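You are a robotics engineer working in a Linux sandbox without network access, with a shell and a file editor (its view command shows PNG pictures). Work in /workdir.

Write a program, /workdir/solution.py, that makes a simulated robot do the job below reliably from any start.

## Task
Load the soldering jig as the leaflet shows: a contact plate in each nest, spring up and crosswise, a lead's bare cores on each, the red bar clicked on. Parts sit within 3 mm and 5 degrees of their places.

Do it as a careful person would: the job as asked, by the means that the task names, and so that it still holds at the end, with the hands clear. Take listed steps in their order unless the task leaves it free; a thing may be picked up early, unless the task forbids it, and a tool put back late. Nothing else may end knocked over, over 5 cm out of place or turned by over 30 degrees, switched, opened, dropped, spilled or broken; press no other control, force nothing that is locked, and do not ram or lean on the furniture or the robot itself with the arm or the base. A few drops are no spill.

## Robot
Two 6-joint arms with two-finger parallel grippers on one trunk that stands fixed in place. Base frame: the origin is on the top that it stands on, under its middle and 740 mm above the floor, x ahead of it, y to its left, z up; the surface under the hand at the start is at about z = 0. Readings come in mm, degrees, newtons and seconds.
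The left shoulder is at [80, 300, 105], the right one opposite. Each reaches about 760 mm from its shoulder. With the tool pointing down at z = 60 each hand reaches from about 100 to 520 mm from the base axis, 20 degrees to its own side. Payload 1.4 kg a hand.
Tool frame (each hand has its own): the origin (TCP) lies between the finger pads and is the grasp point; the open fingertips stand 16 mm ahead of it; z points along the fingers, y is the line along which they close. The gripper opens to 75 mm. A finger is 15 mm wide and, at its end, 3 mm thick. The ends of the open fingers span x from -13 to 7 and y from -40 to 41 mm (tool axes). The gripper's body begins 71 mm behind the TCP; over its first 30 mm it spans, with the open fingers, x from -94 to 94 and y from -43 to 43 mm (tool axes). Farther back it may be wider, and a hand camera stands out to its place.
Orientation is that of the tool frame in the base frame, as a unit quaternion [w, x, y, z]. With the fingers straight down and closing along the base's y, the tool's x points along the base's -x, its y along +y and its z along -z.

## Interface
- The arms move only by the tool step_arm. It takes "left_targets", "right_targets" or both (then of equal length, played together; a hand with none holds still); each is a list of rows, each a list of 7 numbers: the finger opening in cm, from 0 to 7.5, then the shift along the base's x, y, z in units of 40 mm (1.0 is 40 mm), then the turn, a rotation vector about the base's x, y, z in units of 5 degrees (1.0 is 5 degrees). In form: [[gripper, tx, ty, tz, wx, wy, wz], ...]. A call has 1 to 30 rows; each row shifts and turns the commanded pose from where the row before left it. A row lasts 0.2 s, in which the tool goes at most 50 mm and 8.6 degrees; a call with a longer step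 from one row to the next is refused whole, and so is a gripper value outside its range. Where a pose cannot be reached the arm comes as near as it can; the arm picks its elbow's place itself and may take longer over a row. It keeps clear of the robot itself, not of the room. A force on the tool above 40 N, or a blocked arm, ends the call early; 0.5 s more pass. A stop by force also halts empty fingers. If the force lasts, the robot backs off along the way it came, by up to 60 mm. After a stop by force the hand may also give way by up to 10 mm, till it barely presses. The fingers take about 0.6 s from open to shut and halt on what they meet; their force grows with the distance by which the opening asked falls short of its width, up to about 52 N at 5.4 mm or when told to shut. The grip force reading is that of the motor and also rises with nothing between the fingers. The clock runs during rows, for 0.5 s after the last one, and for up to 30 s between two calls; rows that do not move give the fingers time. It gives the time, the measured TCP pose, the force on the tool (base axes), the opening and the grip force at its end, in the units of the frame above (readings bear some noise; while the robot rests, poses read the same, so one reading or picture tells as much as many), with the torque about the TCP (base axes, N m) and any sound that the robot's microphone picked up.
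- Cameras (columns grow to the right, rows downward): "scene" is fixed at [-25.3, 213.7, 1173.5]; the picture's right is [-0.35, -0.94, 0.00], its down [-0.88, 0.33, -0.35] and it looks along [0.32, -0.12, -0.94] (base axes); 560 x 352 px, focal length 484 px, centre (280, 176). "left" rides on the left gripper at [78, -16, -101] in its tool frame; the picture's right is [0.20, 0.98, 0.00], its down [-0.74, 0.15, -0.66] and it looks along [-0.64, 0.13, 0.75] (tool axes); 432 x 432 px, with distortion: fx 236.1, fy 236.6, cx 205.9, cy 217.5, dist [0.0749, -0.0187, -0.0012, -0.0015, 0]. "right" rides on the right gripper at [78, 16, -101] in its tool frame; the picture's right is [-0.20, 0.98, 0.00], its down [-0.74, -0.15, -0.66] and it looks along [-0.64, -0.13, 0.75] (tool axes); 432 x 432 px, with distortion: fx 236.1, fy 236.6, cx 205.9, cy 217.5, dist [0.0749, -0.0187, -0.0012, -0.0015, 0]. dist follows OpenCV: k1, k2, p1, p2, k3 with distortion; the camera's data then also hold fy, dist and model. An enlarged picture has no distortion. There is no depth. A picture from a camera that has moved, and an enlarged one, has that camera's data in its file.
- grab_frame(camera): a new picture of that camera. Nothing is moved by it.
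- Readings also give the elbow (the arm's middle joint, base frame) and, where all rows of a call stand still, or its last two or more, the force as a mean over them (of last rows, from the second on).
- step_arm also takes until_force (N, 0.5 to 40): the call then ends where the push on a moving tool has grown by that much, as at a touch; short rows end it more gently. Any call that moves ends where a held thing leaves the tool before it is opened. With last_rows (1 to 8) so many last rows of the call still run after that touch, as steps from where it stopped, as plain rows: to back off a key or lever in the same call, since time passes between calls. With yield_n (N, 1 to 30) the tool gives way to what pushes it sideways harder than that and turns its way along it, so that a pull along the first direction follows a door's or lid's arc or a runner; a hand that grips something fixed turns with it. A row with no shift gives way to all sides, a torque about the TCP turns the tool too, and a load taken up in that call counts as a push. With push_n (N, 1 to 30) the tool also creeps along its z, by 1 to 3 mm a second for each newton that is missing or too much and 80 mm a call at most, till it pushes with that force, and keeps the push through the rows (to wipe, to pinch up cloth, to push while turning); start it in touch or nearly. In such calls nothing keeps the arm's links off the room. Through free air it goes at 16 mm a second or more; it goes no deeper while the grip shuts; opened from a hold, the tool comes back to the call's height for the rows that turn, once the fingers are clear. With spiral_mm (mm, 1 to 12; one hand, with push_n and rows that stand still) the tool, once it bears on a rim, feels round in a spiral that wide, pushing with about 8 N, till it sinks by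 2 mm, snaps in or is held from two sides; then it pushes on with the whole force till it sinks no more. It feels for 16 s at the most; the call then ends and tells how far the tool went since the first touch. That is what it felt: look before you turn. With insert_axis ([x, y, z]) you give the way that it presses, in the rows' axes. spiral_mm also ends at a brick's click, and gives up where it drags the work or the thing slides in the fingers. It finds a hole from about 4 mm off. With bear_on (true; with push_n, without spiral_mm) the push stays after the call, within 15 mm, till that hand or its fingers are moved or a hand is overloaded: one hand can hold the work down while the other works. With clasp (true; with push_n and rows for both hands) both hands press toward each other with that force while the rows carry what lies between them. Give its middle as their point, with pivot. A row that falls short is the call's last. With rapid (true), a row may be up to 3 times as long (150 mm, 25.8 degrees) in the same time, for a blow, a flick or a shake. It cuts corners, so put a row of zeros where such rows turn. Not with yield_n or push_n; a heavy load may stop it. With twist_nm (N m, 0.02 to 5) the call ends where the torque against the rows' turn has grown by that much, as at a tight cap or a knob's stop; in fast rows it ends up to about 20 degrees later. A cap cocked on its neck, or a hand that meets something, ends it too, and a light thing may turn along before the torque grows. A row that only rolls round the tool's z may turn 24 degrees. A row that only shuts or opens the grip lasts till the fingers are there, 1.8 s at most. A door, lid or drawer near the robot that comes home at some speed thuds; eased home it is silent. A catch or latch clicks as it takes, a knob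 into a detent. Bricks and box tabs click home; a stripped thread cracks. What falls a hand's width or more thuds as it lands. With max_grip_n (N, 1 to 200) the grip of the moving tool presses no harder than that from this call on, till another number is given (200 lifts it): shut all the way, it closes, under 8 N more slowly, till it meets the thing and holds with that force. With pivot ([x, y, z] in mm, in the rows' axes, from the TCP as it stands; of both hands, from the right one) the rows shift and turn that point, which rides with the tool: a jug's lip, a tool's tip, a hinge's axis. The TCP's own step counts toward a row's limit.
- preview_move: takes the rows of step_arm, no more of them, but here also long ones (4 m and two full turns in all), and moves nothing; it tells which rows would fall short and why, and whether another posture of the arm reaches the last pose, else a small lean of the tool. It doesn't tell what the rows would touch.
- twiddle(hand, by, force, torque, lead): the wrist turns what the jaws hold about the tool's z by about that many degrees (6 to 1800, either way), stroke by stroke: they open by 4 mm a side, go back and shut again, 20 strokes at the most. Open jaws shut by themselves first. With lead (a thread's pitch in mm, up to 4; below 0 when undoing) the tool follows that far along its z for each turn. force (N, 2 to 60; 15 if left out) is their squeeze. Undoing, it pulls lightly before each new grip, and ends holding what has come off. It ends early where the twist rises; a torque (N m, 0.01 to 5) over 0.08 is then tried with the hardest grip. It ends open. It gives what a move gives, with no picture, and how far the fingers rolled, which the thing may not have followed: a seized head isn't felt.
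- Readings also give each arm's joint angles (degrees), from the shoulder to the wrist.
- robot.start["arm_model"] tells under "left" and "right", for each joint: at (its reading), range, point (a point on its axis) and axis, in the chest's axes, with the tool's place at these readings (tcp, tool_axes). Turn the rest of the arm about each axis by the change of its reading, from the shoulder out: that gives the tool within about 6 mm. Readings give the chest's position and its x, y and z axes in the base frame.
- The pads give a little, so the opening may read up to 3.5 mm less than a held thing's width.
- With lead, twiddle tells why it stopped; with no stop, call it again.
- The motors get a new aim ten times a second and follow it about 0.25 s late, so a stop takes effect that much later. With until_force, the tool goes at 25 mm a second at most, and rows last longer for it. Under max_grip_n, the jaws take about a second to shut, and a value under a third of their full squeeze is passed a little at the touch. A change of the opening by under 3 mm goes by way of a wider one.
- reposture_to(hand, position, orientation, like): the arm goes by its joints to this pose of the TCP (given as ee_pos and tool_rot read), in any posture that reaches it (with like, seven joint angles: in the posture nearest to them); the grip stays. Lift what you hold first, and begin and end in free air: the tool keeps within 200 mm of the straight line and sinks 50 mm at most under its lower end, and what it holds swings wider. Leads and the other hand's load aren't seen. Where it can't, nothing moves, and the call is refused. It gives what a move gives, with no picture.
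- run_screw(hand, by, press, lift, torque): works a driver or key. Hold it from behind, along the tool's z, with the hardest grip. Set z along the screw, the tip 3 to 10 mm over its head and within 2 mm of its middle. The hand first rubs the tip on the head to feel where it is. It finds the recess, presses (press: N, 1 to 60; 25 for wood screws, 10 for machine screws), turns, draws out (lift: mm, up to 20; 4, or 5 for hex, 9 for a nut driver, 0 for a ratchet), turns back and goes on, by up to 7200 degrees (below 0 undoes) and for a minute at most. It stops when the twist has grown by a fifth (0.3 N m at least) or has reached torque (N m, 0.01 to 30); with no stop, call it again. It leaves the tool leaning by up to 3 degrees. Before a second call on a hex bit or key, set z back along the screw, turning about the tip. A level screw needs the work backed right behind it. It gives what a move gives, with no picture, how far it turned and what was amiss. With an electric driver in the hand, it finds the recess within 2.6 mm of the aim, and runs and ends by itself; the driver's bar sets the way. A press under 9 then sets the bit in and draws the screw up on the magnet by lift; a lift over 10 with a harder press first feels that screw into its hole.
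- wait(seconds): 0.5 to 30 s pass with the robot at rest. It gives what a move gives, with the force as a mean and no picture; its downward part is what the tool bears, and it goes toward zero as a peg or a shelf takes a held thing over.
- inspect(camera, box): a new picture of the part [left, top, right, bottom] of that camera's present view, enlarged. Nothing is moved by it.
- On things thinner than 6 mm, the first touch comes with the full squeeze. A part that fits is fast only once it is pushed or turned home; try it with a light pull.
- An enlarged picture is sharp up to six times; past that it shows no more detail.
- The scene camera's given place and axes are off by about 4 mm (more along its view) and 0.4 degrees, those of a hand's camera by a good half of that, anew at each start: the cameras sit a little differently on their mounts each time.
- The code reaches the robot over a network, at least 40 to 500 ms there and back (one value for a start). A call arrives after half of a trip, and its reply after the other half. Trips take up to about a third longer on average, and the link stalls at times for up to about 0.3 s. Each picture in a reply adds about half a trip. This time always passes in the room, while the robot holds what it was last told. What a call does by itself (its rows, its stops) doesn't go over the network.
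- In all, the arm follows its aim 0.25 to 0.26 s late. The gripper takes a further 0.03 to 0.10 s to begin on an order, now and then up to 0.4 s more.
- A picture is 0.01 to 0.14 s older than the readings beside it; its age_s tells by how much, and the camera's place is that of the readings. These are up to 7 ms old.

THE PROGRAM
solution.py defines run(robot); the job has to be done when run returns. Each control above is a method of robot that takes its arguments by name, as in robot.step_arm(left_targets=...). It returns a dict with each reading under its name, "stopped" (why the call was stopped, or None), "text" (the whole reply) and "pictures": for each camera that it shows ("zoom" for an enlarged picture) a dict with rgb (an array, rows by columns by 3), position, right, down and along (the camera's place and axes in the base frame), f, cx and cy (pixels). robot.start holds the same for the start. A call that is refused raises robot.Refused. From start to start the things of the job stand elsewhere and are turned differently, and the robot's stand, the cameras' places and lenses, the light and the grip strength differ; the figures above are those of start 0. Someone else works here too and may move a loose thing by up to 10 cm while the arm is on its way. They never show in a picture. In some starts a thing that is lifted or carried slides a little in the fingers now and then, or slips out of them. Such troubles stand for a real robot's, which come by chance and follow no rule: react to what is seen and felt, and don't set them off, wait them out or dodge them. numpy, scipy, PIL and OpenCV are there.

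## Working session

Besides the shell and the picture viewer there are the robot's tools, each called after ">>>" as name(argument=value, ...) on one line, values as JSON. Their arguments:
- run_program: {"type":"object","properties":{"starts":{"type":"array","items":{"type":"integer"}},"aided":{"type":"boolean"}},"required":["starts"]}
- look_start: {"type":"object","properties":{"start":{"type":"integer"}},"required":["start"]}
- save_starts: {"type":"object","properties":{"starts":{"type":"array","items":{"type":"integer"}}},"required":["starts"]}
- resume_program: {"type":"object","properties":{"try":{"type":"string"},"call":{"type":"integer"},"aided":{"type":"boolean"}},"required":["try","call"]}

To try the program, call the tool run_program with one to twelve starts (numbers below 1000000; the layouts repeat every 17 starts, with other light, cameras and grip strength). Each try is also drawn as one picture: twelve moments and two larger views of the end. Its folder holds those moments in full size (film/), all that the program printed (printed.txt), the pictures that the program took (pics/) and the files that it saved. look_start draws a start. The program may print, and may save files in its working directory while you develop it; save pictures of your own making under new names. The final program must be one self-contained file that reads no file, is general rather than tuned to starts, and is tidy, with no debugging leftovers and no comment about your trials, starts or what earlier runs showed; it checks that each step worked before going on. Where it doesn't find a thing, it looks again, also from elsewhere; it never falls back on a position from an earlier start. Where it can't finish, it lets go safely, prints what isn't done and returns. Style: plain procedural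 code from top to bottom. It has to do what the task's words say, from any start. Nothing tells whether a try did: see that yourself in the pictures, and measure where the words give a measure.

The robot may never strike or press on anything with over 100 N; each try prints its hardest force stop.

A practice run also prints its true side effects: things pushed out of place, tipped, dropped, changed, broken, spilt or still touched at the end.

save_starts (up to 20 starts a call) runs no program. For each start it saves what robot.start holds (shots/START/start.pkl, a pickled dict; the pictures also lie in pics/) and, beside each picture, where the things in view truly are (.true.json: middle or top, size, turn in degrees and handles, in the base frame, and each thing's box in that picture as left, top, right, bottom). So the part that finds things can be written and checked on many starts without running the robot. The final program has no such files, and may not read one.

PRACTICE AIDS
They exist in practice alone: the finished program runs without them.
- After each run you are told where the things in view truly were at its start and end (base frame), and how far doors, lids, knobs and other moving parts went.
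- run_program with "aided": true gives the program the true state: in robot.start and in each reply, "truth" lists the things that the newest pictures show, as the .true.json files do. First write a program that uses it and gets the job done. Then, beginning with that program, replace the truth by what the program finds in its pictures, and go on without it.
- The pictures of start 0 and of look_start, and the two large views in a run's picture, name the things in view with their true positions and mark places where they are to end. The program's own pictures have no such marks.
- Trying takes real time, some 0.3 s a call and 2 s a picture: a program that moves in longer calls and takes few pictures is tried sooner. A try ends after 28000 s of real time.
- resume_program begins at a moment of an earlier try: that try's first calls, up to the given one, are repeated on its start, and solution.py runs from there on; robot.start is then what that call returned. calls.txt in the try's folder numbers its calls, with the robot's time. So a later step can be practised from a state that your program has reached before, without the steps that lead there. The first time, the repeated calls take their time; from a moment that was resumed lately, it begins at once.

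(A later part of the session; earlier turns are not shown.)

```bash
cd /workdir && sed -n 420,1130p dev/final.py | head -c 29000
```

```text
def ring(centre, radius, count, colour):
    """A level circle, with the colour higher inside when seen from above."""
    angles = np.arange(count) * 2 * np.pi / count
    outward = np.c_[np.cos(angles), np.sin(angles), 0 * angles]
    return np.hstack([centre + radius * outward, np.cross((0, 0, 1), outward),
                      np.tile(colour, (count, 1))])


def rectangle(x0, x1, y0, y1, z, spacing, colour):
    corners = [(x0, y0, z), (x1, y0, z), (x1, y1, z), (x0, y1, z)]
    return np.vstack([line(corners[k - 1], corners[k], spacing, colour) for k in range(4)])


def box_outline(eye, low, high, spacing, colour):
    """The outline of a box as seen from eye, with the colour higher inside."""
    ends = np.array([low, high], float)
    facing, edges = np.array([eye < ends[0], eye > ends[1]]), [np.zeros((0, 9))]
    for k, a, b in itertools.product(range(3), (0, 1), (0, 1)):
        i, j = (k + 1) % 3, (k + 2) % 3
        if facing[a, i] != facing[b, j]:
            corners = ends.copy()
            corners[:, i], corners[:, j] = ends[a, i], ends[b, j]
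            inward = np.cross(corners[1] - corners[0], ends.mean(0) - corners[0])
            if inward @ (eye - corners[0]) < 0:
                corners = corners[::-1]
            edges.append(line(*corners, spacing, colour))
    return np.vstack(edges)


def rod_outline(eye, start, end, radius, spacing, colour):
    """The two sides of a round rod as seen from eye, with the colour higher inside."""
    start, end = np.array(start, float), np.array(end, float)
    left = radius * unit(np.cross(eye - start, end - start))
    return np.vstack([line(start - left, end - left, spacing, colour),
                      line(end + left, start + left, spacing, colour)])


def unhidden(edges, eye, low, high):
    """The edges that a box does not hide from eye."""
    rays = eye - edges[:, :3] + 1e-9
    crossings = np.sort([(low - edges[:, :3]) / rays, (high - edges[:, :3]) / rays], axis=0)
    return edges[np.maximum(crossings[0].max(1), 0.003) > crossings[1].min(1)]


def behind_comb(points, eye):
    """Whether one of the jig's combs stands between each point and eye."""
    rays, hidden = eye - points + 1e-9, False
    for face in np.add.outer(COMB_X, (-5, 5)).flat:
        part = (face - points[..., 0]) / rays[..., 0]
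        _, y, z = np.moveaxis(points + part[..., None] * rays, -1, 0)
        hidden = hidden | (part > 0) & (part < 1) & (abs(y) < 115) & (z < COMB_TOP - 1.5)
    return hidden


def log_colours(view, blur):
    """The picture's log colours, blurred by about so many pixels."""
    level = int(round(2 * np.log2(blur)))
    if level not in view.maps:
        view.maps[level] = cv2.GaussianBlur(np.log(view.rgb.astype(np.float32) + 12), (0, 0),
                                            2 ** (level / 2))
    return view.maps[level]


def profiles(view, shape, T, spread, bins, grain):
    """Edge strength in bins across each visible edge, and how far a nudge of T moves the edge.
    A seventh kind of nudge is the swell by which light and blur make dark things seem thicker.

    The bins span the spread of the pose, but are no finer than grain (mm) or a pixel allows.
    """
    eye = view.pose[:3, 3]
    rows = shape(point_of(inverse(T), eye))
    points = carry(T, rows[:, :3])
    local = carry(inverse(view.pose), points)
    pixels = to_pixels(view, local)
    seen = (sample(view.free, pixels) > 0.99) & (local[:, 2] > 30) & ~behind_comb(points, eye)
    if seen.sum() < 4:
        return np.zeros((0, 2 * bins + 1)), np.zeros((0, 7))
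    rows, points, local, pixels = rows[seen], points[seen], local[seen], pixels[seen]
    along = unit(project(view, points + 0.1 * rows[:, 3:6] @ T[:3, :3].T) - pixels + 1e-9)
    left = along[:, ::-1] * (1, -1)
    slope = np.c_[left, -(left * local[:, :2]).sum(1) / local[:, 2]] * view.f / local[:, 2:]
    slope = slope @ view.pose[:3, :3].T
    motion = np.hstack([slope, np.radians(np.cross(points - T[:3, 3], slope))])
    reach = 2.5 * np.sqrt(np.percentile(((motion @ spread) * motion).sum(1), 75))
    width = max(0.8, reach / bins, grain * view.f / np.median(local[:, 2]))
    places = pixels[:, None] + left[:, None] * width * np.arange(-bins - 0.5, bins + 1)[:, None]
    steps = np.diff(sample(log_colours(view, width), places), axis=1)
    colour = rows[:, None, 6:]
    strength = np.where(colour.any(-1), (steps * colour).sum(-1), np.abs(steps).max(-1))
    free = sample(view.free, places) > 0.99
    swell = np.tanh(3 * steps.sum(1).mean(-1)) * np.hypot(0.4, 0.2 * view.f / local[:, 2])
    return strength * (free[:, 1:] & free[:, :-1]), np.c_[motion, swell] / width


def gather(views, *arguments):
    """The profiles of several views together."""
    return [np.vstack(part) for part in zip(*[profiles(view, *arguments) for view in views])]


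def search(views, shape, T, spread, grain):
    """Coarse fit: draw poses about T and close in on those whose edges find most support."""
    bins = 24
    for blurs in ((2.5, 2, 1.5, 1), (2, 1.5, 1)):
        strength, motion = gather(views, shape, T, spread, bins, grain)
        if not len(strength):
            break
        mean = np.zeros(6)
        for blur in blurs:
            support = gaussian_filter1d(np.clip(strength, 0, 0.12), blur, axis=1)
            support[:, [0, -1]] = 0.01
            draws = RANDOM.multivariate_normal(mean, spread, 1200)
            hits = np.clip(np.rint(draws @ motion[:, :6].T).astype(int) + bins, 0, 2 * bins)
            best = draws[np.argsort(-support[np.arange(len(support)), hits].sum(1))[:36]]
            mean, spread = best.mean(0), 1.3 * np.cov(best.T)
        T, spread = nudged(T, mean), 1.5 * spread
    return T


def refine(views, shape, T, spread, grain, expected=None):
    """Fine fit from T, held near the expected pose by its spread.

    Gives the pose, what the pictures tell of it (an inverse covariance), the count of edges
    in view, and the share of them that were found.
    """
    expected, bins = T if expected is None else expected, 4
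    stiffness = block_diag(np.linalg.inv(spread), 1)
    for coarse in (2.5, 1.6, 1, 1):
        strength, motion = gather(views, shape, T, 0 * spread, bins, grain * coarse)
        before, middle, after = strength[:, :-2], strength[:, 1:-1], strength[:, 2:]
        peaks = (middle > before) & (middle >= after) & (middle > 0.025)
        worth = peaks * np.clip(middle, 0, 0.3) * np.exp(-(np.arange(1 - bins, bins) / 3.5) ** 2)
        pick = np.arange(len(worth)), worth.argmax(1)
        bend = np.minimum(before - 2 * middle + after, -1e-6)[pick]
        offsets = pick[1] + 1 - bins + 0.5 * (before - after)[pick] / bend
        found = peaks[pick]
        offsets, drift, change = offsets * found, np.r_[difference(T, expected), 0], np.zeros(7)
        for tolerance in (1.5, 1, 0.7, 0.7, 0.7):
            weights = found / (1 + ((offsets - motion @ change) / tolerance) ** 2) ** 2
            told = motion.T @ (motion * weights[:, None])
            pull = motion.T @ (weights * offsets) - stiffness @ drift
            change = np.linalg.solve(told + stiffness, pull)
        T = nudged(T, change[:6])
    return SimpleNamespace(pose=T, told=told[:6, :6], edges=len(weights),
                           share=weights.sum() / max(len(weights), 1))


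def fit(views, shape, T, spread, grain, tries=1):
    """The best of the fine fits from T itself and from some coarse fits."""
    starts = [T] + [search(views, shape, T, spread, grain) for _ in range(tries)]
    return max((refine(views, shape, start, spread, grain, T) for start in starts), key=merit)


def best_guess(views, shape, guesses, spread, grain, keep=4):
    """The best fine fit from among many guesses at the pose."""
    def support(T):
        strength = gather(views, shape, T, 0 * spread, 1, 2.5 * grain)[0]
        return (np.clip(strength.max(1), 0, 0.15) - 0.03).sum() / (len(strength) + 1) ** 0.5

    starts = sorted(guesses, key=support)[-keep:]
    return max((refine(views, shape, start, spread, grain) for start in starts), key=merit)


def merit(result):
    return (result.share - 0.15) * result.edges ** 0.5


def spread_of(shift, turn, axes=np.eye(4)):
    """Covariance of a pose from the sizes of its errors along and about the axes of a pose."""
    sizes = block_diag(axes[:3, :3] * shift, axes[:3, :3] * turn)
    return sizes @ sizes.T


# ---------------------------------------------------------------------------------------------
# Shapes

def comb_teeth():
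    """Corners x0, x1, y0, y1 of the tops of the combs' teeth."""
    ends = [-115] + [lane + side for lane in LANES for side in (-6.5, 6.5)] + [115]
    return [(x - 5, x + 5, y0, y1) for x in COMB_X for y0, y1 in zip(ends[::2], ends[1::2])]


JIG_EDGES = np.vstack(
    [rectangle(RAIL_X - 2, RAIL_X + 2, -118, 118, RAIL_TOP, 8, BLUE)]
    + [rectangle(*tooth, COMB_TOP, 5, BLUE) for tooth in comb_teeth()]
    + [ring((NEST_X, lane, NEST_TOP), NEST_RADIUS, 24, BLUE) for lane in LANES]
    + [ring((POST_X, y, POST_TOP), 9, 16, BLUE) for y in (-POST_Y, POST_Y)])


def jig_shape(eye):
    base = box_outline(eye, (-BASE_HALF[0], -BASE_HALF[1], 0.5), (*BASE_HALF, BASE_TOP), 8, -BLUE)
    return np.vstack([base, JIG_EDGES])


def fingertip_shape(eye):
    """Outline of the ends of the wide open fingers, in the tool frame."""
    edges = []
    for side in (-1, 1):
        corners = ([(front, thick, z) for z, _, front, thick in FINGER[2::-1]]
                   + [(FINGER[0, 2], 0, TIP_Z)] + [(back, 0, z) for z, back, _, _ in FINGER[:3]])
        corners = (np.array(corners) + (0, WIDE_OPEN / 2 + 0.4, 0)) * (1, side, 1)
        edges += [line(a, b, np.linalg.norm(b - a) / 7.5, -side * RED)
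                  for a, b in zip(corners, corners[1:])]
    return np.vstack(edges)


# A plate: the origin is under its disc, the spring stands along y, its foot points to -x.
DISC_RADIUS, DISC_TOP = 13.45, 2.7
SPRING_X = -3.0
CROSSBAR = np.array([(SPRING_X - 0.4, -14.15, 10.5), (SPRING_X + 0.4, 14.15, 13.9)])
STEM = np.array([(SPRING_X - 0.4, -2.6, 3.3), (SPRING_X + 0.4, 2.6, 10.5)])
NOTCHES = np.array([180, 102, 19, -52, -126])
RIVETS = ((-8.5, 0), (1.2, 8.45), (6.7, 5.2), (4.9, -7), (-4.65, -7.1))


def disc_shape(eye, notched=False):
    """The outline of a plate's black disc."""
    edges = ring((0, 0, 0), DISC_RADIUS, 60, -RED)
    if notched:
        apart = np.abs(wrapped(bearing_of(edges)[:, None] - NOTCHES)).min(1)
        edges[apart < 4, :2] *= 0.87
        edges = edges[(apart < 4) | (apart > 13)]
    from_below = eye[2] < DISC_TOP / 2
    wall_seen = ((eye - edges[:, :3])[:, :2] * edges[:, :2]).sum(1) > 0
    edges[:, 2] = np.where(wall_seen == from_below, DISC_TOP - 0.1, 0.1)
    edges[:, 3:6] *= -1 if from_below else 1
    return edges


def plate_shape(eye):
    spring = np.vstack([box_outline(eye, *CROSSBAR, 2.5, ANY)]
                       + [line((SPRING_X, y, 4.5), (SPRING_X, y, 9), 2, ANY) for y in STEM[:, 1]])
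    if eye[2] < DISC_TOP / 2:
        spring = unhidden(spring, eye, (-12, -12, 0), (12, 12, DISC_TOP))
        return np.vstack([disc_shape(eye, True), spring]
                         + [ring((x, y, 0), 2.25, 8, -COPPER) for x, y in RIVETS])
    face = np.vstack([disc_shape(eye, True), line((-4, -2.6, 3.25), (-10, -2.6, 3.25), 1.5, -BLUE),
                      line((-10, 2.6, 3.25), (-4, 2.6, 3.25), 1.5, -BLUE)]
                     + [ring((x, y, 3.3), 2.15, 8, COPPER) for x, y in RIVETS])
    return np.vstack([spring, unhidden(unhidden(face, eye, *CROSSBAR), eye, *STEM)])


# A lead: the origin is the middle of its grommet, x runs to the bare cores, the red one at +y.
CABLE_RADIUS, CORE_RADIUS, SHEATH_END, CORES_END = 2.8, 0.95, 166.9, 204.0
GROMMET = np.array([(-6.1, 2.7), (-4.3, 5.7), (-1.3, 6.35), (-1.29, 4.75), (1.6, 4.75), (1.61, 6.4),
                    (4.1, 6.15), (4.11, 3.8), (8.9, 3.3)])     # x and radius
CORES = np.array([                                             # red and green, rear and front
    [[(-8, 2.3, -0.65), (-16, 5.3, -1.7)], [(180, 2.4, -0.4), (CORES_END, 4.7, -0.4)]],
    [[(-8, -2.1, -0.3), (-18, -5.4, -1.4)], [(180, -2.4, -0.4), (CORES_END, -4.7, -0.4)]]])


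def grommet_outline(eye):
    """The grommet's outline, which is that of all its cross sections seen at a slant."""
    slant = max(abs(eye[0]) / np.hypot(eye[1], eye[2]), 0.02)
    sections, x = np.arange(GROMMET[0, 0], GROMMET[-1, 0], 0.1), np.arange(-10, 8.5, 0.1)
    squares = np.interp(sections, *GROMMET.T) ** 2 - ((x[:, None] - sections) / slant) ** 2
    curve = np.c_[x, np.sqrt(squares.max(1).clip(0))]
    curve = curve[curve[:, 1] > 1]
    length = np.r_[0, np.linalg.norm(np.diff(curve, axis=0), axis=1).cumsum()]
    stations = np.arange(2.5, length[-1], 1.1) + np.c_[-0.2, 0, 0.2].T
    before, points, after = np.dstack([np.interp(stations, length, column) for column in curve.T])
    colours, edges = np.tile(-RED, (len(points), 1)), []
    for side in (-1, 1):
        plane = [(1, 0, 0), side * unit(np.cross(eye, (1, 0, 0)))]
        edges.append(np.c_[points @ plane, -side * unit(after - before) @ plane, colours])
    return np.vstack(edges)


def lead_shape(eye):
    edges = [grommet_outline(eye),
             rod_outline(eye, (11, 0, 0), (SHEATH_END - 2, 0, 0), CABLE_RADIUS, 5, -RED)]
    for (rear, front), colour in zip(CORES, (CRIMSON, -CRIMSON)):
        edges += [rod_outline(eye, *rear, CORE_RADIUS, 1.8, colour),
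                  rod_outline(eye, *front, CORE_RADIUS, 3, colour)]
    for x, y, forward, colour in ((SHEATH_END, 1.9, -1, CRIMSON), (SHEATH_END, -1.9, -1, -CRIMSON),
                                  (CORES_END, 0, 1, -RED), (CORES_END, -4.7, 1, -CRIMSON)):
        across = forward * 0.6 * unit(np.cross(eye - (x, y, 0), (1, 0, 0)))
        edges.append(line((x, y, 0) - across, (x, y, 0) + across, 0.5, colour))
    return np.vstack(edges)


# The bar: the origin is under its middle, x runs along it.
BEAM = np.array([(-146, -10.9, 0), (146, 10.9, 9.9)])
HANDLE = np.array([(-29.4, -7, 9.9), (29.4, 7, 27.6)])


def bar_shape(eye):
    face, colour = (BEAM[1, 2], -RED) if eye[2] > 0 else (0, RED)
    beam = np.vstack([box_outline(eye, *BEAM, 6, CRIMSON)]
                     + [ring((x, 0, face), 3.8, 12, colour) for x in (-POST_Y, POST_Y)])
    handle = box_outline(eye, *HANDLE, 2.5, ANY)
    return np.vstack([unhidden(beam, eye, *HANDLE), unhidden(handle, eye, *BEAM)])


# ---------------------------------------------------------------------------------------------
# Keeping clear

# Points on the underside of the hand's body and its camera, in the tool frame.
BODY = np.array([(x, y, z) for y in (-50, -25, 0, 25, 50) for z in (-71, -101)
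                 for x in np.linspace(-94, 8, 6)]
                + [(x, y, z) for y in (-37, -12, 12, 37)
                   for x, z in ((94, -87), (62, -115), (110, -105), (35, -120))])

# Routes to choose from, the plainest first. For their five numbers at each end, see arched.
PLAIN_ARCHES = ((0, 0), (0, 4), (0, 8), (0.25, 6), (0, 14), (0.5, 10), (0.3, 20), (1, 8), (1, 22))
ARCHES = np.vstack([
    [[(*arch, ahead, 0, 0)] * 2 for ahead in (0, 0.15, 0.3, 0.5) for arch in PLAIN_ARCHES],
    RANDOM.uniform((-0.5, 3, -0.6, -0.4, -0.6), (1.4, 24, 0.5, 1, 1.3), (150, 2, 5)),
]).clip(0, (1, 24, 1, 1, 1))


def map_points(height, cell=CELL):
    """The points of a level map of the table, rows along x and columns along y."""
    x, y = np.meshgrid(*[np.arange(low, high, cell) for low, high in MAP_RANGE], indexing="ij")
    return np.stack([x, y, np.full(x.shape, float(height))], -1).astype(np.float32)


def map_cells(points):
    """Row and column of the map's cells under some points."""
    return tuple(np.rint((points[..., k] - low) / CELL).clip(0, (high - low) / CELL - 1).astype(int)
                 for k, (low, high) in enumerate(MAP_RANGE))


def widened(heights, margin):
    size = 2 * int(round(margin / CELL)) + 1
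    return cv2.dilate(heights, cv2.getStructuringElement(cv2.MORPH_ELLIPSE, (size, size)))


def fixed_heights():
    """Height map of the jig and of what must be left alone: leaflet, stock and walls."""
    x, y, heights = map_points(0).transpose(2, 0, 1)
    parts = [((abs(x) < BASE_HALF[0]) & (abs(y) < BASE_HALF[1]), BASE_TOP),
             ((abs(x - RAIL_X) < 3) & (abs(y) < 119), RAIL_TOP),
             (np.hypot(x - POST_X, abs(y) - POST_Y) < 10, POST_TOP),
             (np.hypot(x - POST_X, abs(y) - POST_Y) < 4, PIN_TOP),
             ((x > 160) & (abs(y) < 235), np.minimum(10 + 2 * (x - 160), 275)),
             (x > 215, 90), ((x > 345) | (y > 685), 2000)]
    parts += [((abs(x - comb) < 6) & (abs(y) < 119), COMB_TOP) for comb in COMB_X]
    parts += [(np.hypot(x - NEST_X, y - lane) < NEST_RADIUS, NEST_TOP) for lane in LANES]
    for inside, top in parts:
        heights = np.maximum(heights, inside * top)
    return heights.astype(np.float32)


def loose_heights(job, without=None):
    """Height map of the boards and of the parts that lie about."""
    heights = np.zeros_like(job.fixed)
    for thing in job.things:
        if thing is not without:
            points = carry(thing.pose, thing.kind.points)
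            np.maximum.at(heights, map_cells(points), points[:, 2])
    return np.maximum(widened(heights, 3), job.boards)


def obstacles(job, without=None):
    """The height maps against which the fingers, the hand's body and the arm are checked."""
    loose = loose_heights(job, without)
    everything = np.maximum(job.fixed, loose)
    return SimpleNamespace(fixed=job.fixed, loose=loose, everything=everything,
                           close=widened(everything, 4), near=widened(everything, 12), far=job.far)


def finger_points(opening):
    """Points all over both fingers, in the tool frame."""
    levels = np.array([16, 12, 8, 4, 0, -7, -15, -25, -36, -48, -60])
    sections = zip(*[np.interp(-levels, -FINGER[:, 0], column) for column in FINGER.T])
    return np.array([(x, side * (opening / 2 + y), z) for z, back, front, thick in sections
                     for x in np.linspace(back, front, 4) for y in (0, thick) for side in (-1, 1)])


def height_over(heights, points):
    """The least height of the points, along their last axis, over a height map."""
    return (points[..., 2] - heights[map_cells(points)]).min(-1)


def shoulders(arm):
    """Where the arm's own shoulder and the other one stand."""
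    return carry(stand(arm), arm.points[0] * [(1, 1, 1), (1, -1, 1)])


def gaps_round(arm, q, room, points):
    """The room that the wrist and some points of the hand have left at joint angles: over the
    things on the table, and beside the robot's two shoulders and the post between them."""
    T, _, joints = true_chain(arm, q)
    wrist = np.concatenate([joints[..., 3:5, :], carry(T, [(-44, 0, -130)])], -2)
    points, post = carry(T, points), carry(stand(arm), [(20, 0, 0)])
    own, other = shoulders(arm)
    over = np.minimum(height_over(room.near, points), height_over(room.far, wrist) - 40)
    beside = [level_distance(part, centre).min(-1) - margin for part, centre, margin in
              ((points, own, 72), (points, other, 110), (points, post, 67), (wrist, post, 100))]
    return np.array([over, np.min(beside, axis=0)])


def hand_points(arm):
    """Points all over the hand and what it holds, in the tool frame."""
    held = [carry(arm.grip, arm.held.kind.hull)] if arm.held else []
    return np.vstack([BODY, finger_points(arm.opening)[::3]] + held)


def clearance(arm, q, room):
    return gaps_round(arm, q, room, hand_points(arm)).min(0)


def arched(start, goal, ends):
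    """Corners of routes between two sets of joint angles. For each end of a route, ends tells how
    far the arm folds and lifts there, then how far it swings toward straight ahead, and which part
    of the way its shoulder and its wrist turn."""
    fold, lift, ahead, swing, roll = np.moveaxis(ends[..., None], -2, 0)
    q, joint = np.array([start, goal]), np.eye(6)
    aloft = q + fold * (TUCKED - q) * (0, 1, 1, 1, 1, 0) - lift * joint[1]
    turned = aloft + (q[::-1] - q) * (swing * joint[0] + roll * joint[5])
    turned *= 1 - ahead * joint[0]
    corners = start, aloft[:, 0], turned[:, 0], turned[:, 1], aloft[:, 1], goal
    return np.stack(np.broadcast_arrays(*corners), 1)


def rate_routes(arm, routes, room):
    """By how much each route falls short of a comfortable gap, as a negative number; infinite
    if it is not safe. Near its ends a route may be as tight as the ends themselves are."""
    legs = np.abs(np.diff(routes, axis=1) * (1, 1, 1, 1, 1, 0.5)).max((0, 2))
    dense = np.concatenate([np.linspace(routes[:, k], routes[:, k + 1], int(leg / 3.5) + 2, axis=1)
                            for k, leg in enumerate(legs)], 1)
    gaps = gaps_round(arm, dense, room, hand_points(arm)).clip(-40)
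    places = true_chain(arm, dense)[0][..., :3, 3]
    wanted = np.minimum(*[gaps[..., [end]] + np.linalg.norm(places - places[:, [end]], axis=-1) / 4
                          for end in (0, -1)])
    over, beside = (gaps - np.minimum(wanted, np.reshape((25, 5), (2, 1, 1)))).min(-1)
    safe = (gaps[0] > np.minimum(wanted[0] - 6, 10)).all(1) & (beside > -18)
    safe &= spare(arm, routes[:, 1:-1]).min(1) > 0
    return np.where(safe, np.minimum(over, beside).clip(max=-2), -np.inf)


def find_route(arm, goal, room):
    """The corners of a low route to joint angles that stays clear, or None if there is none."""
    routes, ratings = arched(arm.q, goal, ARCHES), []
    while len(ratings) < len(routes) and max(ratings, default=-np.inf) < -12:
        ratings += list(rate_routes(arm, routes[len(ratings):][:9], room))
    route = routes[np.argmax(ratings)]
    corners = [q for last, q in zip(route, route[1:-1]) if np.abs(q - last).max() > 0.1]
    return corners + [goal] if max(ratings) > -np.inf else None


def travel(job, arm, goal):
    """Go to joint angles by a clear route. Returns whether the arm got there."""
    route = find_route(arm, goal, obstacles(job, arm.held))
    if route is None:
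        return False
    arm.fix, arm.trim, arm.settlings = np.eye(4), np.array([0, -0.2, 0, 0, 0, 0]), 0
    return send(arm, leading(arm, route) + [goal])


def travel_to(job, arm, hand):
    """Go to a tool pose by a clear route. Returns whether the arm got there."""
    goal, usable = solve(arm, hand, margin=0)
    return usable and travel(job, arm, goal)


def park(job, arm):
    """Draw the hand in and turn the arm outward, clear of the work."""
    outward = 50 * arm.outward * np.sign(arm.axes[0, 2])
    goal = TUCKED + (outward, 0, 0, 0, 0, 0)
    for _ in range(3):
        if np.abs(arm.q - goal).max() > 5:
            travel(job, arm, goal)


def take_turn(job, arm):
    """Make way for one arm: only one is over the work at a time."""
    for other in job.arms:
        if other is not arm:
            park(job, other)


# ---------------------------------------------------------------------------------------------
# Finding the jig, and correcting the arms by it

def features(view):
    """How black, how bright red and how brown each pixel of a view is, from 0 to 1."""
    if "features" not in view.maps:
        colours = log_colours(view, 1)
        warmth = colours[..., 0] - colours[..., 1]
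        warmth -= min(np.percentile(warmth[view.free > 0], 10), 0.15)
        hollow = cv2.morphologyEx(colours[..., 0], cv2.MORPH_BLACKHAT, np.ones((61, 61)))
        black = np.clip(2 * hollow - 0.8, 0, 1) * np.clip(1.4 - 4 * warmth, 0, 1)
        layers = np.dstack([black, 4 * warmth - 2.4, 2.5 * warmth]).clip(0, 1)
        view.maps = {"features": np.rint(255 * layers).astype(np.uint8)}
    return view.maps["features"] / np.float32(255)


def from_above(views, height, cell=CELL):
    """Maps of the three features at one height, as means over the views, and their weight."""
    points = map_points(height, cell)
    total, weight = np.zeros_like(points), np.zeros_like(points[..., :1])
    for view in views:
        eye = view.pose[:3, 3].astype(np.float32)
        near = np.ix_(abs(points[:, 0, 0] - eye[0]) < 1.6 * eye[2],
                      abs(points[0, :, 1] - eye[1]) < 1.6 * eye[2])
        local = (points[near] - eye) @ view.pose[:3, :3].astype(np.float32)
        if local.size:
            pixels = to_pixels(view, local)
            steepness = (eye[2] - height) ** 2 / (local ** 2).sum(-1)
            worth = (sample(view.free, pixels) * (local[..., 2] > 30) * steepness ** 2)[..., None]
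            total[near] += worth * sample(features(view), pixels)
            weight[near] += worth
    return (*np.moveaxis(total / (weight + 2e-3), -1, 0), weight[..., 0])


def rough_jig(views):
    """Score and pose of the big brown base, in the frame that the views are placed in."""
    cell = 5.0
    _, _, brown, weight = from_above(views, BASE_TOP, cell)
    brown = (brown - 0.42) * np.minimum(weight * 20, 1)
    offsets = cell * np.stack(np.mgrid[-48:49, -48:49], -1)
    options = []
    for yaw in range(-24, 25, 4):
        outside = (np.abs(offsets @ pose(turn=(0, 0, yaw))[:2, :2]) - BASE_HALF).max(-1)
        template = np.select([outside < -30, outside < 0, outside < 25], [0.3, 1.0, -1.0], 0.0)
        template /= template.clip(0).sum()
        score = cv2.filter2D(brown, -1, template, borderType=cv2.BORDER_CONSTANT)
        place = map_points(0, cell)[np.unravel_index(score.argmax(), score.shape)]
        options.append((score.max(), pose(place, (0, 0, yaw))))
    return max(options, key=lambda option: option[0])


def jig_as_seen(arm, view, errors):
    """The nudge by which the jig would seem displaced in a view, were these the arm's errors."""
    truly = true_chain(arm, np.tile(view.q, (len(errors), 1)), view.slack, errors)[0]
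    return difference(view.pose @ inverse(truly @ arm.camera), np.eye(4))


def sensitivity(arm, view):
    """How the jig seems displaced in a view: now, and for each unit of each error's size."""
    trials = arm.errors + np.vstack([np.zeros(len(ERROR_SIZE)), 0.1 * np.diag(ERROR_SIZE)])
    seen = jig_as_seen(arm, view, trials)
    return seen[0], (seen[1:] - seen[0]).T / 0.1


def wobble(view, shift, turn):
    """Spread of the jig's seeming pose that comes of a small unknown shift and turn of the hand."""
    lever = np.eye(6)
    lever[:3, 3:] = np.radians(np.cross(np.eye(3), view.pose[:3, 3] + 100 * view.pose[:3, 2]))
    return lever @ spread_of(shift, turn) @ lever.T


def learn_errors(arm):
    """Fit the arm's errors to all its sightings of the jig."""
    for _ in range(3):
        normal, pull = np.eye(len(ERROR_SIZE)), (ERROR_MEAN - arm.errors) / ERROR_SIZE
        for view, doubt in arm.sightings:
            miss, slope = sensitivity(arm, view)
            trust = np.linalg.inv(doubt)
            trust /= 1 + miss @ trust @ miss / 60 * (len(arm.sightings) > 4)
            normal += slope.T @ trust @ slope
            pull -= slope.T @ trust @ miss
        arm.doubt = np.linalg.inv(normal)
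        arm.errors = arm.errors + ERROR_SIZE * (arm.doubt @ pull)


def find_jig(view):
    """Fit the jig in a view, searching as widely as the arm's errors are in doubt."""
    arm = view.arm
    place_view(view)
    slope = sensitivity(arm, view)[1]
    spread = slope @ arm.doubt @ slope.T + wobble(view, 1.0, 0.2)
    return fit([view], jig_shape, np.eye(4), spread, 0.4, tries=2 if arm.sightings else 5)


def learn_from(views):
    """Learn an arm's errors from its views of the jig, the clearest first."""
    arm, views = views[0].arm, list(views)
    while views:
        results = [find_jig(view) for view in views[:1 if len(arm.sightings) > 1 else None]]
        best = np.argmax([merit(result) for result in results])
        view, result = views.pop(best), results[best]
        view.maps.clear()
        if result.edges >= 100 and result.share > 0.3:
            view.pose = inverse(result.pose) @ view.pose
            doubt = np.linalg.inv(result.told / 2 + 1e-3 * np.eye(6)) + wobble(view, 0.4, 0.06)
            arm.sightings.append((altered(view), doubt))
            learn_errors(arm)


def align(arm):
    """Correct the hand's pose where it stands by a picture of the jig."""
    view = look(arm)
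    result = fit([view], jig_shape, np.eye(4), wobble(view, 1.5, 0.25), 0.4)
    if result.edges >= 40 and result.share > 0.35:
        arm.fix = inverse(result.pose) @ arm.fix


def in_sight(arm, T, points):
    """How many of the points the camera would show clear of the fingers, from tool poses."""
    x, y, z = np.moveaxis(carry(inverse(T @ arm.camera), points), -1, 0)
    return ((abs(x) < 0.8 * z) & (y > -0.8 * z) & (y < 0.25 * z) & (z < 420)
            & ((y < -0.15 * z) | (abs(x) > 0.25 * z))).sum(-1)


def swing_pose(arm, bearing, radius, height, pitch=0.0, turn=0.0):
    """Tool pose by its bearing (outward of straight ahead) and distance from the shoulder. The
    camera looks away from the shoulder, but for the turn."""
    angle = np.radians(bearing * arm.outward)
    point = arm.points[0] * (1, 1, 0) + (radius
```

```bash
cd /workdir && python3 dev/sumry.py 030; cat dev/lg.py; ls runs/030_start148
```

```text
030_start136  SURVEY12 Prdc Prdc Pr?0.17 Pr?0.35dc Pldc Pldc xl0.15 xl0.16 Ll~ Lrdc Lldc Lldc Lldc Lldc LOADEDcccccccccc Br!(stopped in row 1 (right hand): the force on the to)dp!(['heard: snap'] snap)pccccc?0.36ccccc
030_start137  SURVEY11 Pldc Pldc Pldc Pldc Pldc Lldc Lldc Lldc Ll~ rock Lldc Lldc LOADEDcccccccccc Br~ Bldpp!(['heard: snap'] snap)pcccccccccc
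030_start138  SURVEY12 Pr?0.04 xp0.00 xp0.36 Pr~?0.28 SURVEY12 Prdddddc Pldc Prdc Plddc Pl Pl Pldc xl0.21 xl0.21 Ll Llddd Lrdc Lldc Lldc Lldc Lldc LOADEDcccccccccc Brd!(['heard: snap'] snap)pccc?0.35ccccccc
030_start139  SURVEY12 Pldc Pldc Pldc Pldc Pldc Ll~ Lldc Lldc Lldc Lldc Lldc LOADEDcccccccccc Br~ Bldpp!(['heard: snap'] snap)pcccccccccc
030_start142  SURVEY12 Prdc Prdc Prdc Pr~ Pr~?0.15 Pr~ Prdc Prdc?0.36 xl0.21 xl0.19 Lrdc Lldc Lrdc Ll~ Ll Lldc Llddc LOADEDcccccccccc Brd!(['heard: snap'] snap)pcccccccccc
030_start143  SURVEY12 Pldc Pl?0.36dc Pldc Pldc Pldc xl0.16 xl0.15 Lldc Lldc Lldc Llddc Lldc LOADEDcccccccccc Br~ Bl!(['heard: snap'] snap)cccccccccc
030_start145  SURVEY13 Pldddc Plc Pr~ Pldc Plddc Pldc xl0.16 xl0.15 Lldc Ll~ rock Lr~ Lldddc Lldc Lldc Lldc LOADEDcccccccccc Br~ Bldp!(['heard: snap'] snap)pcccccccccc
030_start147  SURVEY12 Pr~ Pldc Pr~?0.34 SURVEY11 Prdc Pr~ Pldc Prd?0.32 Pldc Pr~ Pldc xl0.17 xl0.16 Lrdc Lldc Lldc Lldc Lldc LOADEDcccccccccc Brd!(['heard: snap'] snap)pcc?0.36cccccccc
030_start148  SURVEY12 Pldc Pldddddc Pldc Pldc Pldc Ll~ Lldc Lldc Lldc Lldc Lldc LOADEDcccccccccc Br~ Br~ Blddp!(['heard: snap'] snap)pcccccccccc
030_start149  SURVEY12 Pldc Pr~?0.16?0.15 Pr~ Pldc Pr~ Pldc Plddc Pl~ Pldddc xl0.17 xl0.18 Lldc Lldc Lldc Lldc Lldc LOADEDcccccccccc Br~ Br~ Bl!(['heard: snap'] snap)cccccccccc
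030_start150  SURVEY12 Pldc Pldc Pldc Pldc Pldc xl0.23 xl0.22 Lldc Llddc Lldc Lldc Lldc LOADEDcccccccccc Br~ Bld!(['heard: snap'] snap)pcccccccccc
030_start151  SURVEY13 Pl~!(["left hand out of reach, approached as far a)!(["left hand out of reach, approached as far a) Pr~ xp0.31 xp0.32 SURVEY13 Pldc Pldddddc Pr~ Pldc Plddc Plddc xl0.18 xl0.17 Lldc Lldc Llddddddc?0.21c?0.22 Lldc Ll!(stopped in row 5 (left hand): the force on the too)dc Lldc LOADEDcccccccccc Br~ Br~ Bld!(['heard: snap'] snap)pcccccccccc
# lg.py run regex [from_call [to_call]] : compact log lines
import sys,re
lo=int(sys.argv[3]) if len(sys.argv)>3 else 0; hi=int(sys.argv[4]) if len(sys.argv)>4 else 1e9
for l in open(f'/workdir/runs/{sys.argv[1]}/log.txt'):
    w=l.split()
    if w and w[0].isdigit() and lo<=int(w[0])<=hi and re.search(sys.argv[2],l):
        l=re.sub(r'\s+',' ',l).replace('[ ','[').replace(' ]',']').replace('-0. ','0 ').replace('. ',' ').replace('.]',']').replace('share ','').replace('.0,',',').replace('.0]',']').replace('moved ','m').replace('examine','ex').replace('confirm','cf')
        print(l[:int(sys.argv[5]) if len(sys.argv)>5 else 190])
calls.txt
cp133.pkl
cp159.pkl
cp200.pkl
cp225.pkl
cp248.pkl
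cp275.pkl
cp291.pkl
cp320.pkl
cp351.pkl
cp379.pkl
cp409.pkl
cp434.pkl
cp469.pkl
cp479.pkl
cp491.pkl
film
film.png
log.txt
pics
printed.txt
shown.pkl
solution.py
views.pkl
```

```bash
cd /workdir && for r in 148 149 151; do echo == $r; grep -n "LOADED" runs/030_start$r/log.txt; python3 dev/lg.py 030_start$r "bar|grasp|shut|lifted|left|option|cannot" $(grep LOADED runs/030_start$r/log.txt | awk '{print $1}') 9999 200 | head -24; done
```

```text
== 148
276:434 860 LOADED
469 903 ex bar #89 at [-172.4 -407.7 1.1] yaw 177 tilt 1 m[-66.4 4.3 1.1 0.7 0 0.1] 0.58/330 TRUE [204, -156, 14] y-3.0 t0 
469 903 option 1 11 421 7.17 
469 903 plan bar right None [-191.9 -310.2 0] tilt 0 [-0.5 0 28.5 0 0 180] 28 
471 918 sight bar #90 at [-173.2 -409 1.5] yaw 177 tilt 1 m[-0.8 -1.2 0.4 0.2 0.1 0.3] 0.63/120 TRUE [204, -156, 14] y-3.0 t0 
472 922 at grasp [-0.6 0.8 -0.5] [0.4 0.2 -0.1] 
473 923 shut 20.80 
479 931 ex bar #91 at [-171.9 -408.4 4.4] yaw 177 tilt 0 m[1.4 1 2.9 -0.4 0 0] 0.58/420 TRUE [204, -157, 14] y-3.0 t0 
479 931 option 1 11 549 9.04 
479 931 plan bar right None [-209 -291.5 0] tilt 0 [-0.5 0 28.5 0 0 180] 28 
481 947 sight bar #92 at [-173.9 -409.9 2.5] yaw 177 tilt 1 m[-2 -1.5 -1.9 0.3 0.3 -0] 0.61/119 TRUE [204, -157, 14] y-3.0 t0 
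482 951 at grasp [0.3 0.3 -0.7] [-0.8 -0.3 0.2] 
483 952 shut 15.50 
484 953 lifted 15.50 [-0.4 1.2 -2.6] 
485 953 sight bar #93 at [-173.4 -411.3 30.8] yaw 178 tilt 1 m[0.2 -0.7 0.7 0 -0.7 0.1] 0.66/53 TRUE [204, -158, 42] y-2.0 t0 
487 958 sight bar #94 at [-208.9 -290.8 31.6] yaw -89 tilt 0 m[0 0.1 -0.4 -0.1 0.1 -0.1] 0.69/52 TRUE [169, -38, 43] y91.0 t0 
491 964 sight bar #95 at [-208.4 -290.7 2.6] yaw -89 tilt 1 m[-0.1 0.1 -0.1 -0.3 0.7 -0.1] 0.60/117 TRUE [169, -37, 14] y91.0 t0 
491 964 left [0.5 0.8 2.6 -0.1 0.9 -0.6] 
491 964 option 0 3 1 2.50 
491 964 plan bar left 1 [21.8 0 31.7] tilt 0 [0.5 0 28.5 0 0 0] 28 
496 982 ex bar #96 at [-209.7 -289.7 3.9] yaw -89 tilt 1 m[-1.3 1 1.3 -0.5 -0.9 0.3] 0.66/344 TRUE [169, -37, 14] y91.0 t0 
498 987 sight bar #97 at [-209.8 -288.5 3.7] yaw -89 tilt 0 m[0 1.2 -0.1 0.4 0.2 -0] 0.73/117 TRUE [169, -37, 14] y91.0 t0 
499 991 at grasp [1.5 -1.9 0.5] [0 0.5 -0.3] 
500 994 at grasp [0.3 -2.1 -0.2] [-0.6 1 0.6] 
501 996 at grasp [0.3 -0.4 0.6] [0.4 1.6 -0.7] 
== 149
311:485 990 LOADED
520 1037 ex bar #107 at [23.3 -429.8 -0.7] yaw 157 tilt 1 m[1.3 0.2 -0.7 1.3 0 0.7] 0.63/398 TRUE [400, -279, 14] y-23.0 t0 
520 1037 option 1 11 391 8.40 
520 1037 plan bar right None [-198.6 -156.7 0] tilt 0 [-0.5 0 28.5 0 0 180] 28 
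522 1058 sight bar #108 at [24 -429.5 -1.5] yaw 157 tilt 4 m[0.8 0.3 -0.8 2.3 -0.9 0.1] 0.60/103 TRUE [400, -279, 14] y-23.0 t0 
523 1062 at grasp [-0.4 0.1 -0.7] [1.1 0.5 -0.1] 
524 1063 shut 21.10 
530 1071 ex bar #109 at [24.2 -429.2 2.8] yaw 157 tilt 0 m[0.3 0.4 4.3 -3.4 0.6 -0.2] 0.56/420 TRUE [400, -280, 14] y-23.0 t0 
530 1071 option 1 11 106 10.17 
530 1071 plan bar right None [-193.9 -177.6 0] tilt 0 [-0.5 0 28.5 0 0 180] 28 
532 1091 sight bar #110 at [23 -429.4 1.3] yaw 157 tilt 1 m[-1.2 -0.2 -1.5 1.2 0.2 0.2] 0.51/116 TRUE [400, -280, 14] y-23.0 t0 
533 1095 at grasp [-0.5 0.8 0.1] [0.1 0.3 0.2] 
534 1096 shut 15.60 
535 1097 lifted 15.60 [-1.7 -0.9 -1.7] 
536 1097 sight bar #111 at [24.2 -430.6 28.4] yaw 157 tilt 1 m[0.4 -0.7 0.3 -0.4 -1.1 -0.4] 0.73/50 TRUE [402, -280, 40] y-23.0 t0 
538 1102 sight bar #112 at [-193.9 -180.7 31.9] yaw -89 tilt 1 m[0.1 -0.1 -0.9 -0.3 0 -0.1] 0.68/51 TRUE [183, -29, 46] y91.0 t0 
542 1108 sight bar #113 at [-193.6 -180.9 -0.1] yaw -89 tilt 1 m[0 -0.7 -0.7 -0.3 0 -0] 0.65/116 TRUE [183, -28, 14] y91.0 t0 
542 1108 left [0.3 -3.3 -0.1 -0.7 0.2 -0.3] 
542 1108 option 0 3 0 2.16 
542 1108 plan bar left 0 [21.8 0 31.7] tilt 0 [0.5 0 28.5 0 0 0] 28 
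547 1127 ex bar #114 at [-196.8 -182.8 0.2] yaw -89 tilt 1 m[-3.2 -2 0.4 0 -0.1 0.2] 0.58/308 TRUE [183, -28, 14] y91.0 t0 
549 1132 sight bar #115 at [-194.6 -181.1 0.7] yaw -89 tilt 1 m[2.1 1.7 0.5 0 0.5 -0.3] 0.54/118 TRUE [183, -28, 14] y91.0 t0 
550 1136 at grasp [1.3 -0.1 0.8] [-0.2 0.8 -0.6] 
551 1137 shut 15.40 
552 1138 lifted 15.40 [0.1 0.5 -2.9] 
== 151
391:644 1414 LOADED
679 1464 ex bar #112 at [-49.8 -422.7 -0.4] yaw 177 tilt 1 m[-1.8 1.3 -0.4 0.9 0.8 -0.4] 0.60/393 TRUE [279, -222, 14] y177.0 t0 
679 1464 option 1 11 52 7.60 
679 1464 plan bar right None [-31.7 -188.7 0] tilt 0 [-0.5 0 28.5 0 0 180] 28 
681 1480 sight bar #113 at [-49.9 -423.6 -0.6] yaw 177 tilt 3 m[-0.1 -0.9 -0.2 2 -0.3 0.1] 0.55/116 TRUE [279, -222, 14] y177.0 t0 
682 1484 at grasp [-0.2 1.8 -0.8] [-0.7 0.1 -0.2] 
683 1487 at grasp [1 1 0] [1.1 -0.7 -0.1] 
684 1488 shut 21.10 
690 1497 ex bar #114 at [-45.9 -422.8 9] yaw 177 tilt 1 m[3.9 1.2 9.6 -3.2 0 -0.2] 0.54/420 TRUE [278, -223, 14] y177.0 t0 
690 1497 option 1 11 146 9.54 
690 1497 plan bar right None [-17.4 -186 0] tilt 0 [-0.5 0 28.5 0 0 180] 28 
692 1510 sight bar #115 at [-53.1 -424.2 7.8] yaw 177 tilt 2 m[-7.2 -1.4 -1.2 -1.4 0.5 0.1] 0.51/123 TRUE [278, -223, 14] y177.0 t0 
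693 1515 at grasp [-0.1 1 -0.8] [1.3 0.6 0.2] 
694 1516 shut 15.30 
695 1518 lifted 15.30 [-0.8 -0.3 -1.4] 
696 1518 sight bar #116 at [-51.6 -424 33.6] yaw 177 tilt 2 m[-0.6 0.5 -1.3 0 0.8 0] 0.50/57 TRUE [279, -222, 41] y177.0 t1 
698 1521 sight bar #117 at [-14.8 -187.8 31.7] yaw 179 tilt 0 m[0 0.1 -0.3 0.1 0.3 0.1] 0.49/58 TRUE [315, 13, 40] y179.0 t3 
702 1528 sight bar #118 at [-20 -189.6 2.1] yaw 178 tilt 2 m[1.3 0 -2.8 -0.2 1.1 -0.7] 0.59/124 TRUE [309, 12, 14] y178.0 t0 
702 1528 left [-2.6 -3.6 2.1 -0.3 2.1 -0.6] 
702 1528 option 0 11 1 2.90 
702 1528 plan bar left 1 [21.8 0 31.7] tilt 0 [-0.5 0 28.5 0 0 180] 28 
707 1542 ex bar #119 at [-18.4 -188.3 2.2] yaw 178 tilt 3 m[1.6 1.3 0.1 3.6 -2.3 0.3] 0.55/420 TRUE [309, 12, 14] y178.0 t0 
709 1548 sight bar #120 at [-18.6 -188.1 1.3] yaw 178 tilt 1 m[-0.2 0.2 -0.9 -2.3 0.8 -0] 0.50/119 TRUE [309, 12, 14] y178.0 t0 
710 1552 at grasp [-0.5 -1 0.7] [-1.4 0.3 -0.5] 
711 1554 shut 15.70 
```

```bash
cd /workdir && python3 dev/lg.py 030_start136 "." $(grep LOADED runs/030_start136/log.txt | awk '{print $1+30}') 9999 260 | head -32; echo; python3 dev/lg.py 030_start151 "lead|shut|lifted|down|hover|stopped|left" 440 560 200 | head -80
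```

```text
459 854 cf lead #90 at [-91.8 -99.8 30.3] yaw -0 tilt 2 m[1 0.2 1.3 -1.8 0.7 -0.2] 0.48/69 TRUE [366, -100, 27] y-90.0 t0 
462 865 align [0.5 -1.2 0.2] 0.63 183 
463 865 cf lead #91 at [-92.7 -50.1 28.7] yaw 0 tilt 1 m[0.1 -0.1 -0.3 0.6 0.2 0.1] 0.55/71 TRUE [366, -50, 27] y-90.0 t0 
468 876 ex bar #92 at [59.6 -451.9 2] yaw 144 tilt 1 m[1.6 0.1 2 0.4 -0.4 0] 0.59/420 TRUE [438, -452, 14] y-36.0 t0 
468 876 checkpoint 
468 876 option 1 12 0 4.51 
468 876 plan bar right 0 [21.8 0 31.7] tilt 0 [1.6 0 29.3 15.7 0 179.3] 28 
470 883 sight bar #93 at [60.9 -453.5 1.4] yaw 144 tilt 1 m[1.3 -1.6 -0.6 0.1 0 -0] 0.62/108 TRUE [438, -452, 14] y-36.0 t0 
471 887 at grasp [-0.5 -0.4 -1.3] [-2.5 1.1 0.2] 
472 888 ! stopped in row 1 (right hand): the force on the tool passed its limit at 40 N (the readings are from after the stop); the commanded pose is now the measured one [] None 
473 890 shut 15.20 
474 891 lifted 15.20 [-0.6 -0.5 -1.5] 
475 891 sight bar #94 at [59.8 -453.4 25.6] yaw 144 tilt 1 m[1 -0.9 0.8 -0.3 -0.5 -0] 0.51/51 TRUE [436, -451, 37] y-36.0 t2 
477 897 align [1.8 -1.1 0.7] 0.55 330 
478 897 sight bar #95 at [20.9 -0.8 64.3] yaw -90 tilt 1 m[0.1 -0.3 -0.6 -0.4 0.1 -0.1] 0.55/57 TRUE [398, -2, 79] y90.0 t1 
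480 900 align [-1.1 1.2 0.6] 0.59 312 
480 900 hover [-1 -3 -3.9 -0.8 0.7 -0.2] 
482 903 align [-0.4 -0.2 -0.1] 0.54 315 
482 903 hover [1.4 0.5 -1 0 -0.1 -0] 
484 906 align [0 0.4 0.3] 0.54 313 
484 906 hover [-0.2 -0.7 -2.5 -0.1 0.3 0.1] 
489 917 align [0.3 0.3 -1.3] 0.54 279 
490 917 sight bar #96 at [22.5 0.9 33.9] yaw -90 tilt 0 m[0 0.2 -0.1 -0.3 0 0] 0.55/56 TRUE [399, 0, 47] y90.0 t0 
490 917 down [2.3 2.7 0.6] [0.7 0.9 2.2 0 -0.4 -0] 
493 920 align [-0.5 -0.1 -0.7] 0.58 356 
494 920 sight bar #97 at [21.9 1 32.7] yaw -90 tilt 1 m[-0.6 0.1 -1.2 -0.8 0.6 -0.1] 0.66/121 TRUE [399, 0, 46] y90.0 t0 
494 920 left [0.1 1 1 -0.7 0.1 -0.1] 
496 923 align [1.2 -0.2 0.7] 0.43 283 
498 927 press 0 [18.5 -1.6 78.8] [0.5 0.2 2.2] 
499 928 ! None ['heard: snap'] snap 
499 928 press 3 [18.6 -1.4 77.6] [1 0.3 4.4] 
502 934 align [-0.1 -0.5 0.1] 0.76 150 

443 1014 sight lead #59 at [-92 50.6 27.2] yaw -0 tilt 0 m[0 -0.1 -0.2 0 0.1 -0] 0.63/78 TRUE [316, 250, 27] y-90.0 t0 
443 1014 left [0.8 0.6 -1.8 -0.1 0.2 -0.3] 
446 1018 cf lead #60 at [-92.8 50.1 29.9] yaw -0 tilt 5 m[0 0.1 0.9 5.4 0.5 -0.2] 0.50/69 TRUE [316, 250, 27] y-90.0 t0 
450 1026 ex lead #61 at [-77.9 284.1 23.1] yaw -7 tilt 1 m[-160.9 22.9 3.1 -0.9 0.5 -178.3] 0.82/334 TRUE [330, 472, 21] y-97.0 t0 
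450 1026 plan lead left 3 [-92.8 100 29] tilt 0 [58.6 0 11.3 -0.1 10 -0] 16 
452 1038 sight lead #62 at [-78.7 283.9 23] yaw -7 tilt 1 m[-0.8 -0.2 -0.1 0 0 -0.2] 0.64/85 TRUE [330, 472, 21] y-97.0 t0 
455 1047 shut 5.10 
456 1048 lifted 5.10 [-0.6 -0.8 -1.3] 
457 1048 sight lead #63 at [-78.9 285.2 50.6] yaw -7 tilt 0 m[0 0.2 0 0 -0.2 -0.1] 0.63/72 TRUE [330, 473, 49] y-98.0 t1 
460 1051 sight lead #64 at [-92.8 106 58] yaw -1 tilt 2 m[0.2 0 -0.3 0 -0.3 -0.1] 0.63/72 TRUE [316, 305, 58] y-91.0 t0 
462 1055 hover [-1.8 3.7 -5.1 -1.5 0.1 -0.6] 
464 1059 hover [0.2 1.3 -2.3 -0.5 -0.1 -0.2] 
466 1062 hover [-0.4 1.2 -1.1 -0.5 0 -0.1] 
471 1072 sight lead #65 at [-92.3 100.7 29.4] yaw -0 tilt 0 m[0.1 0 -0.1 0 0 -0] 0.62/70 TRUE [316, 300, 28] y-90.0 t1 
471 1072 down [-0.1 0.6 0.7] [0.5 0.7 0.4 -0.3 0.3 -0.4] 
475 1076 sight lead #66 at [-92.3 100.4 29.1] yaw -0 tilt 0 m[0 -0.3 -0.2 0 0 0.1] 0.65/86 TRUE [316, 300, 27] y-90.0 t0 
475 1076 left [0.5 0.4 0.1 -0.2 0.3 -0.3] 
478 1080 cf lead #67 at [-92.1 100 28] yaw 0 tilt 0 m[0.7 0 -1 -0.1 0 0.1] 0.61/65 TRUE [316, 300, 27] y-90.0 t0 
482 1090 ex lead #68 at [-71.5 331.9 22.8] yaw -7 tilt 1 m[-155.1 18.5 2.8 0.9 -0.3 178.9] 0.92/336 TRUE [336, 520, 21] y-97.0 t0 
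482 1090 plan lead left 2 [-92.8 0 29] tilt 0 [58.6 0 11.3 -0.1 10 -0] 16 
484 1102 sight lead #69 at [-72 331.2 22.6] yaw -7 tilt 1 m[-0.5 -0.6 -0.2 0 -0.1 -0.3] 0.66/80 TRUE [336, 520, 21] y-97.0 t0 
488 1113 shut 5.30 
489 1114 lifted 5.30 [-0.2 0.2 -1.1] 
490 1114 sight lead #70 at [-72.1 332.8 50.9] yaw -7 tilt 1 m[-0.6 0.3 0.2 0 0.1 -0] 0.48/72 TRUE [337, 521, 49] y-96.0 t85 
493 1119 sight lead #71 at [-92.5 5.4 58.4] yaw -1 tilt 1 m[0.1 0.1 -0.3 0 -0.4 -0] 0.39/72 TRUE [316, 204, 60] y-81.0 t85 
495 1124 hover [-0.4 4.8 -3.8 -1.3 0.1 -0.7] 
497 1127 hover [-1 1.9 -3.4 -0.4 0.3 -0.3] 
499 1130 hover [0.3 0.9 -1.7 -0.3 0 -0.2] 
504 1140 sight lead #72 at [-92.7 1.1 26.2] yaw -0 tilt 2 m[0 0.4 -3.8 0 -2.4 -0.3] 0.48/71 TRUE [316, 200, 30] y-84.0 t86 
504 1140 down [0.4 0.2 1.9] [0.1 1.1 -2.8 -0.1 -2 -0.5] 
509 1151 sight lead #73 at [-90.2 0.9 33.5] yaw -0 tilt 0 m[-0.1 0 0 0 0 0] 0.44/72 TRUE [319, 200, 35] y-112.0 t86 
509 1151 down [0.9 -0.3 3.6] [2.6 0.9 4.5 -0.3 -0.2 -0.2] 
511 1156 hover [2.3 -0.1 -4 -0.1 -0.3 -0.2] 
513 1159 hover [1.5 -0.1 -3.1 0 -0.3 -0.2] 
515 1162 hover [0.8 0.5 -1.2 -0.1 -0.4 -0.2] 
520 1172 sight lead #74 at [-91.7 0.8 33.5] yaw -0 tilt 0 m[0 0 -0.2 0 -0.1 0] 0.47/72 TRUE [317, 200, 34] y-115.0 t87 
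520 1172 down [-0.2 0.2 4.2] [1.1 0.8 4.5 -0.4 0 -0.2] 
525 1183 sight lead #75 at [-92.1 0.8 33.5] yaw -0 tilt 0 m[0 0 -0.2 0 -0.1 0] 0.47/72 TRUE [317, 200, 34] y-117.0 t87 
525 1183 down [1.4 0.2 6.4] [0.7 0.8 4.5 -0.3 0 -0] 
527 1188 hover [1.3 0.5 -6.2 0.1 -0.1 -0.4] 
529 1191 hover [1.9 0.5 -4.4 0.1 -0.1 -0.4] 
531 1194 hover [0.7 0.8 -2.8 0.1 -0.1 -0.4] 
536 1204 sight lead #76 at [-88.7 0.8 33.5] yaw 0 tilt 1 m[0 0 0.2 0 0.3 0] 0.43/72 TRUE [320, 200, 34] y-117.0 t87 
536 1204 down [0.1 0.3 4.7] [4.1 0.8 4.5 -0.5 0.2 0] 
541 1215 sight lead #77 at [-90.1 0.9 33.3] yaw -0 tilt 0 m[0 0 0 0 0.1 -0] 0.42/72 TRUE [319, 200, 34] y-119.0 t87 
541 1215 down [0.2 0.3 7.6] [2.7 0.9 4.3 -0.5 0.2 -0.2] 
545 1220 sight lead #78 at [-90.2 0.8 33.4] yaw -0 tilt 1 m[0 -0.1 0.1 0 0.1 -0] 0.46/88 TRUE [319, 200, 35] y-119.0 t87 
545 1220 left [2.6 0.8 4.4 -0.5 0.3 -0.2] 
548 1226 cf lead #79 at [-94.9 -0.1 31.8] yaw 0 tilt 138 m[-2.1 -0.1 2.8 -138.1 -0.1 1] 0.21/77 TRUE [319, 200, 35] y-119.0 t87 
551 1229 cf lead #80 at [-95 -0.2 32.2] yaw 0 tilt 36 m[-2.2 -0.2 3.2 36.1 0.4 0.1] 0.22/75 TRUE [319, 200, 35] y-119.0 t87 
555 1236 ex lead #81 at [-90.4 -0.4 37.1] yaw 0 tilt 90 m[-0.2 -1.2 3.8 90.5 1.2 -1.6] 0.53/334 TRUE [319, 200, 35] y-119.0 t87 
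555 1236 plan lead left 0 [-92.8 -100 29] tilt 20 [56.5 8.8 6.1 -55 0 -0] 16 
557 1248 sight lead #82 at [-89.5 -0.2 38.2] yaw 0 tilt 90 m[0.9 0.2 1.1 0 -0.1 0.1] 0.50/92 TRUE [319, 200, 35] y-119.0 t87 
```

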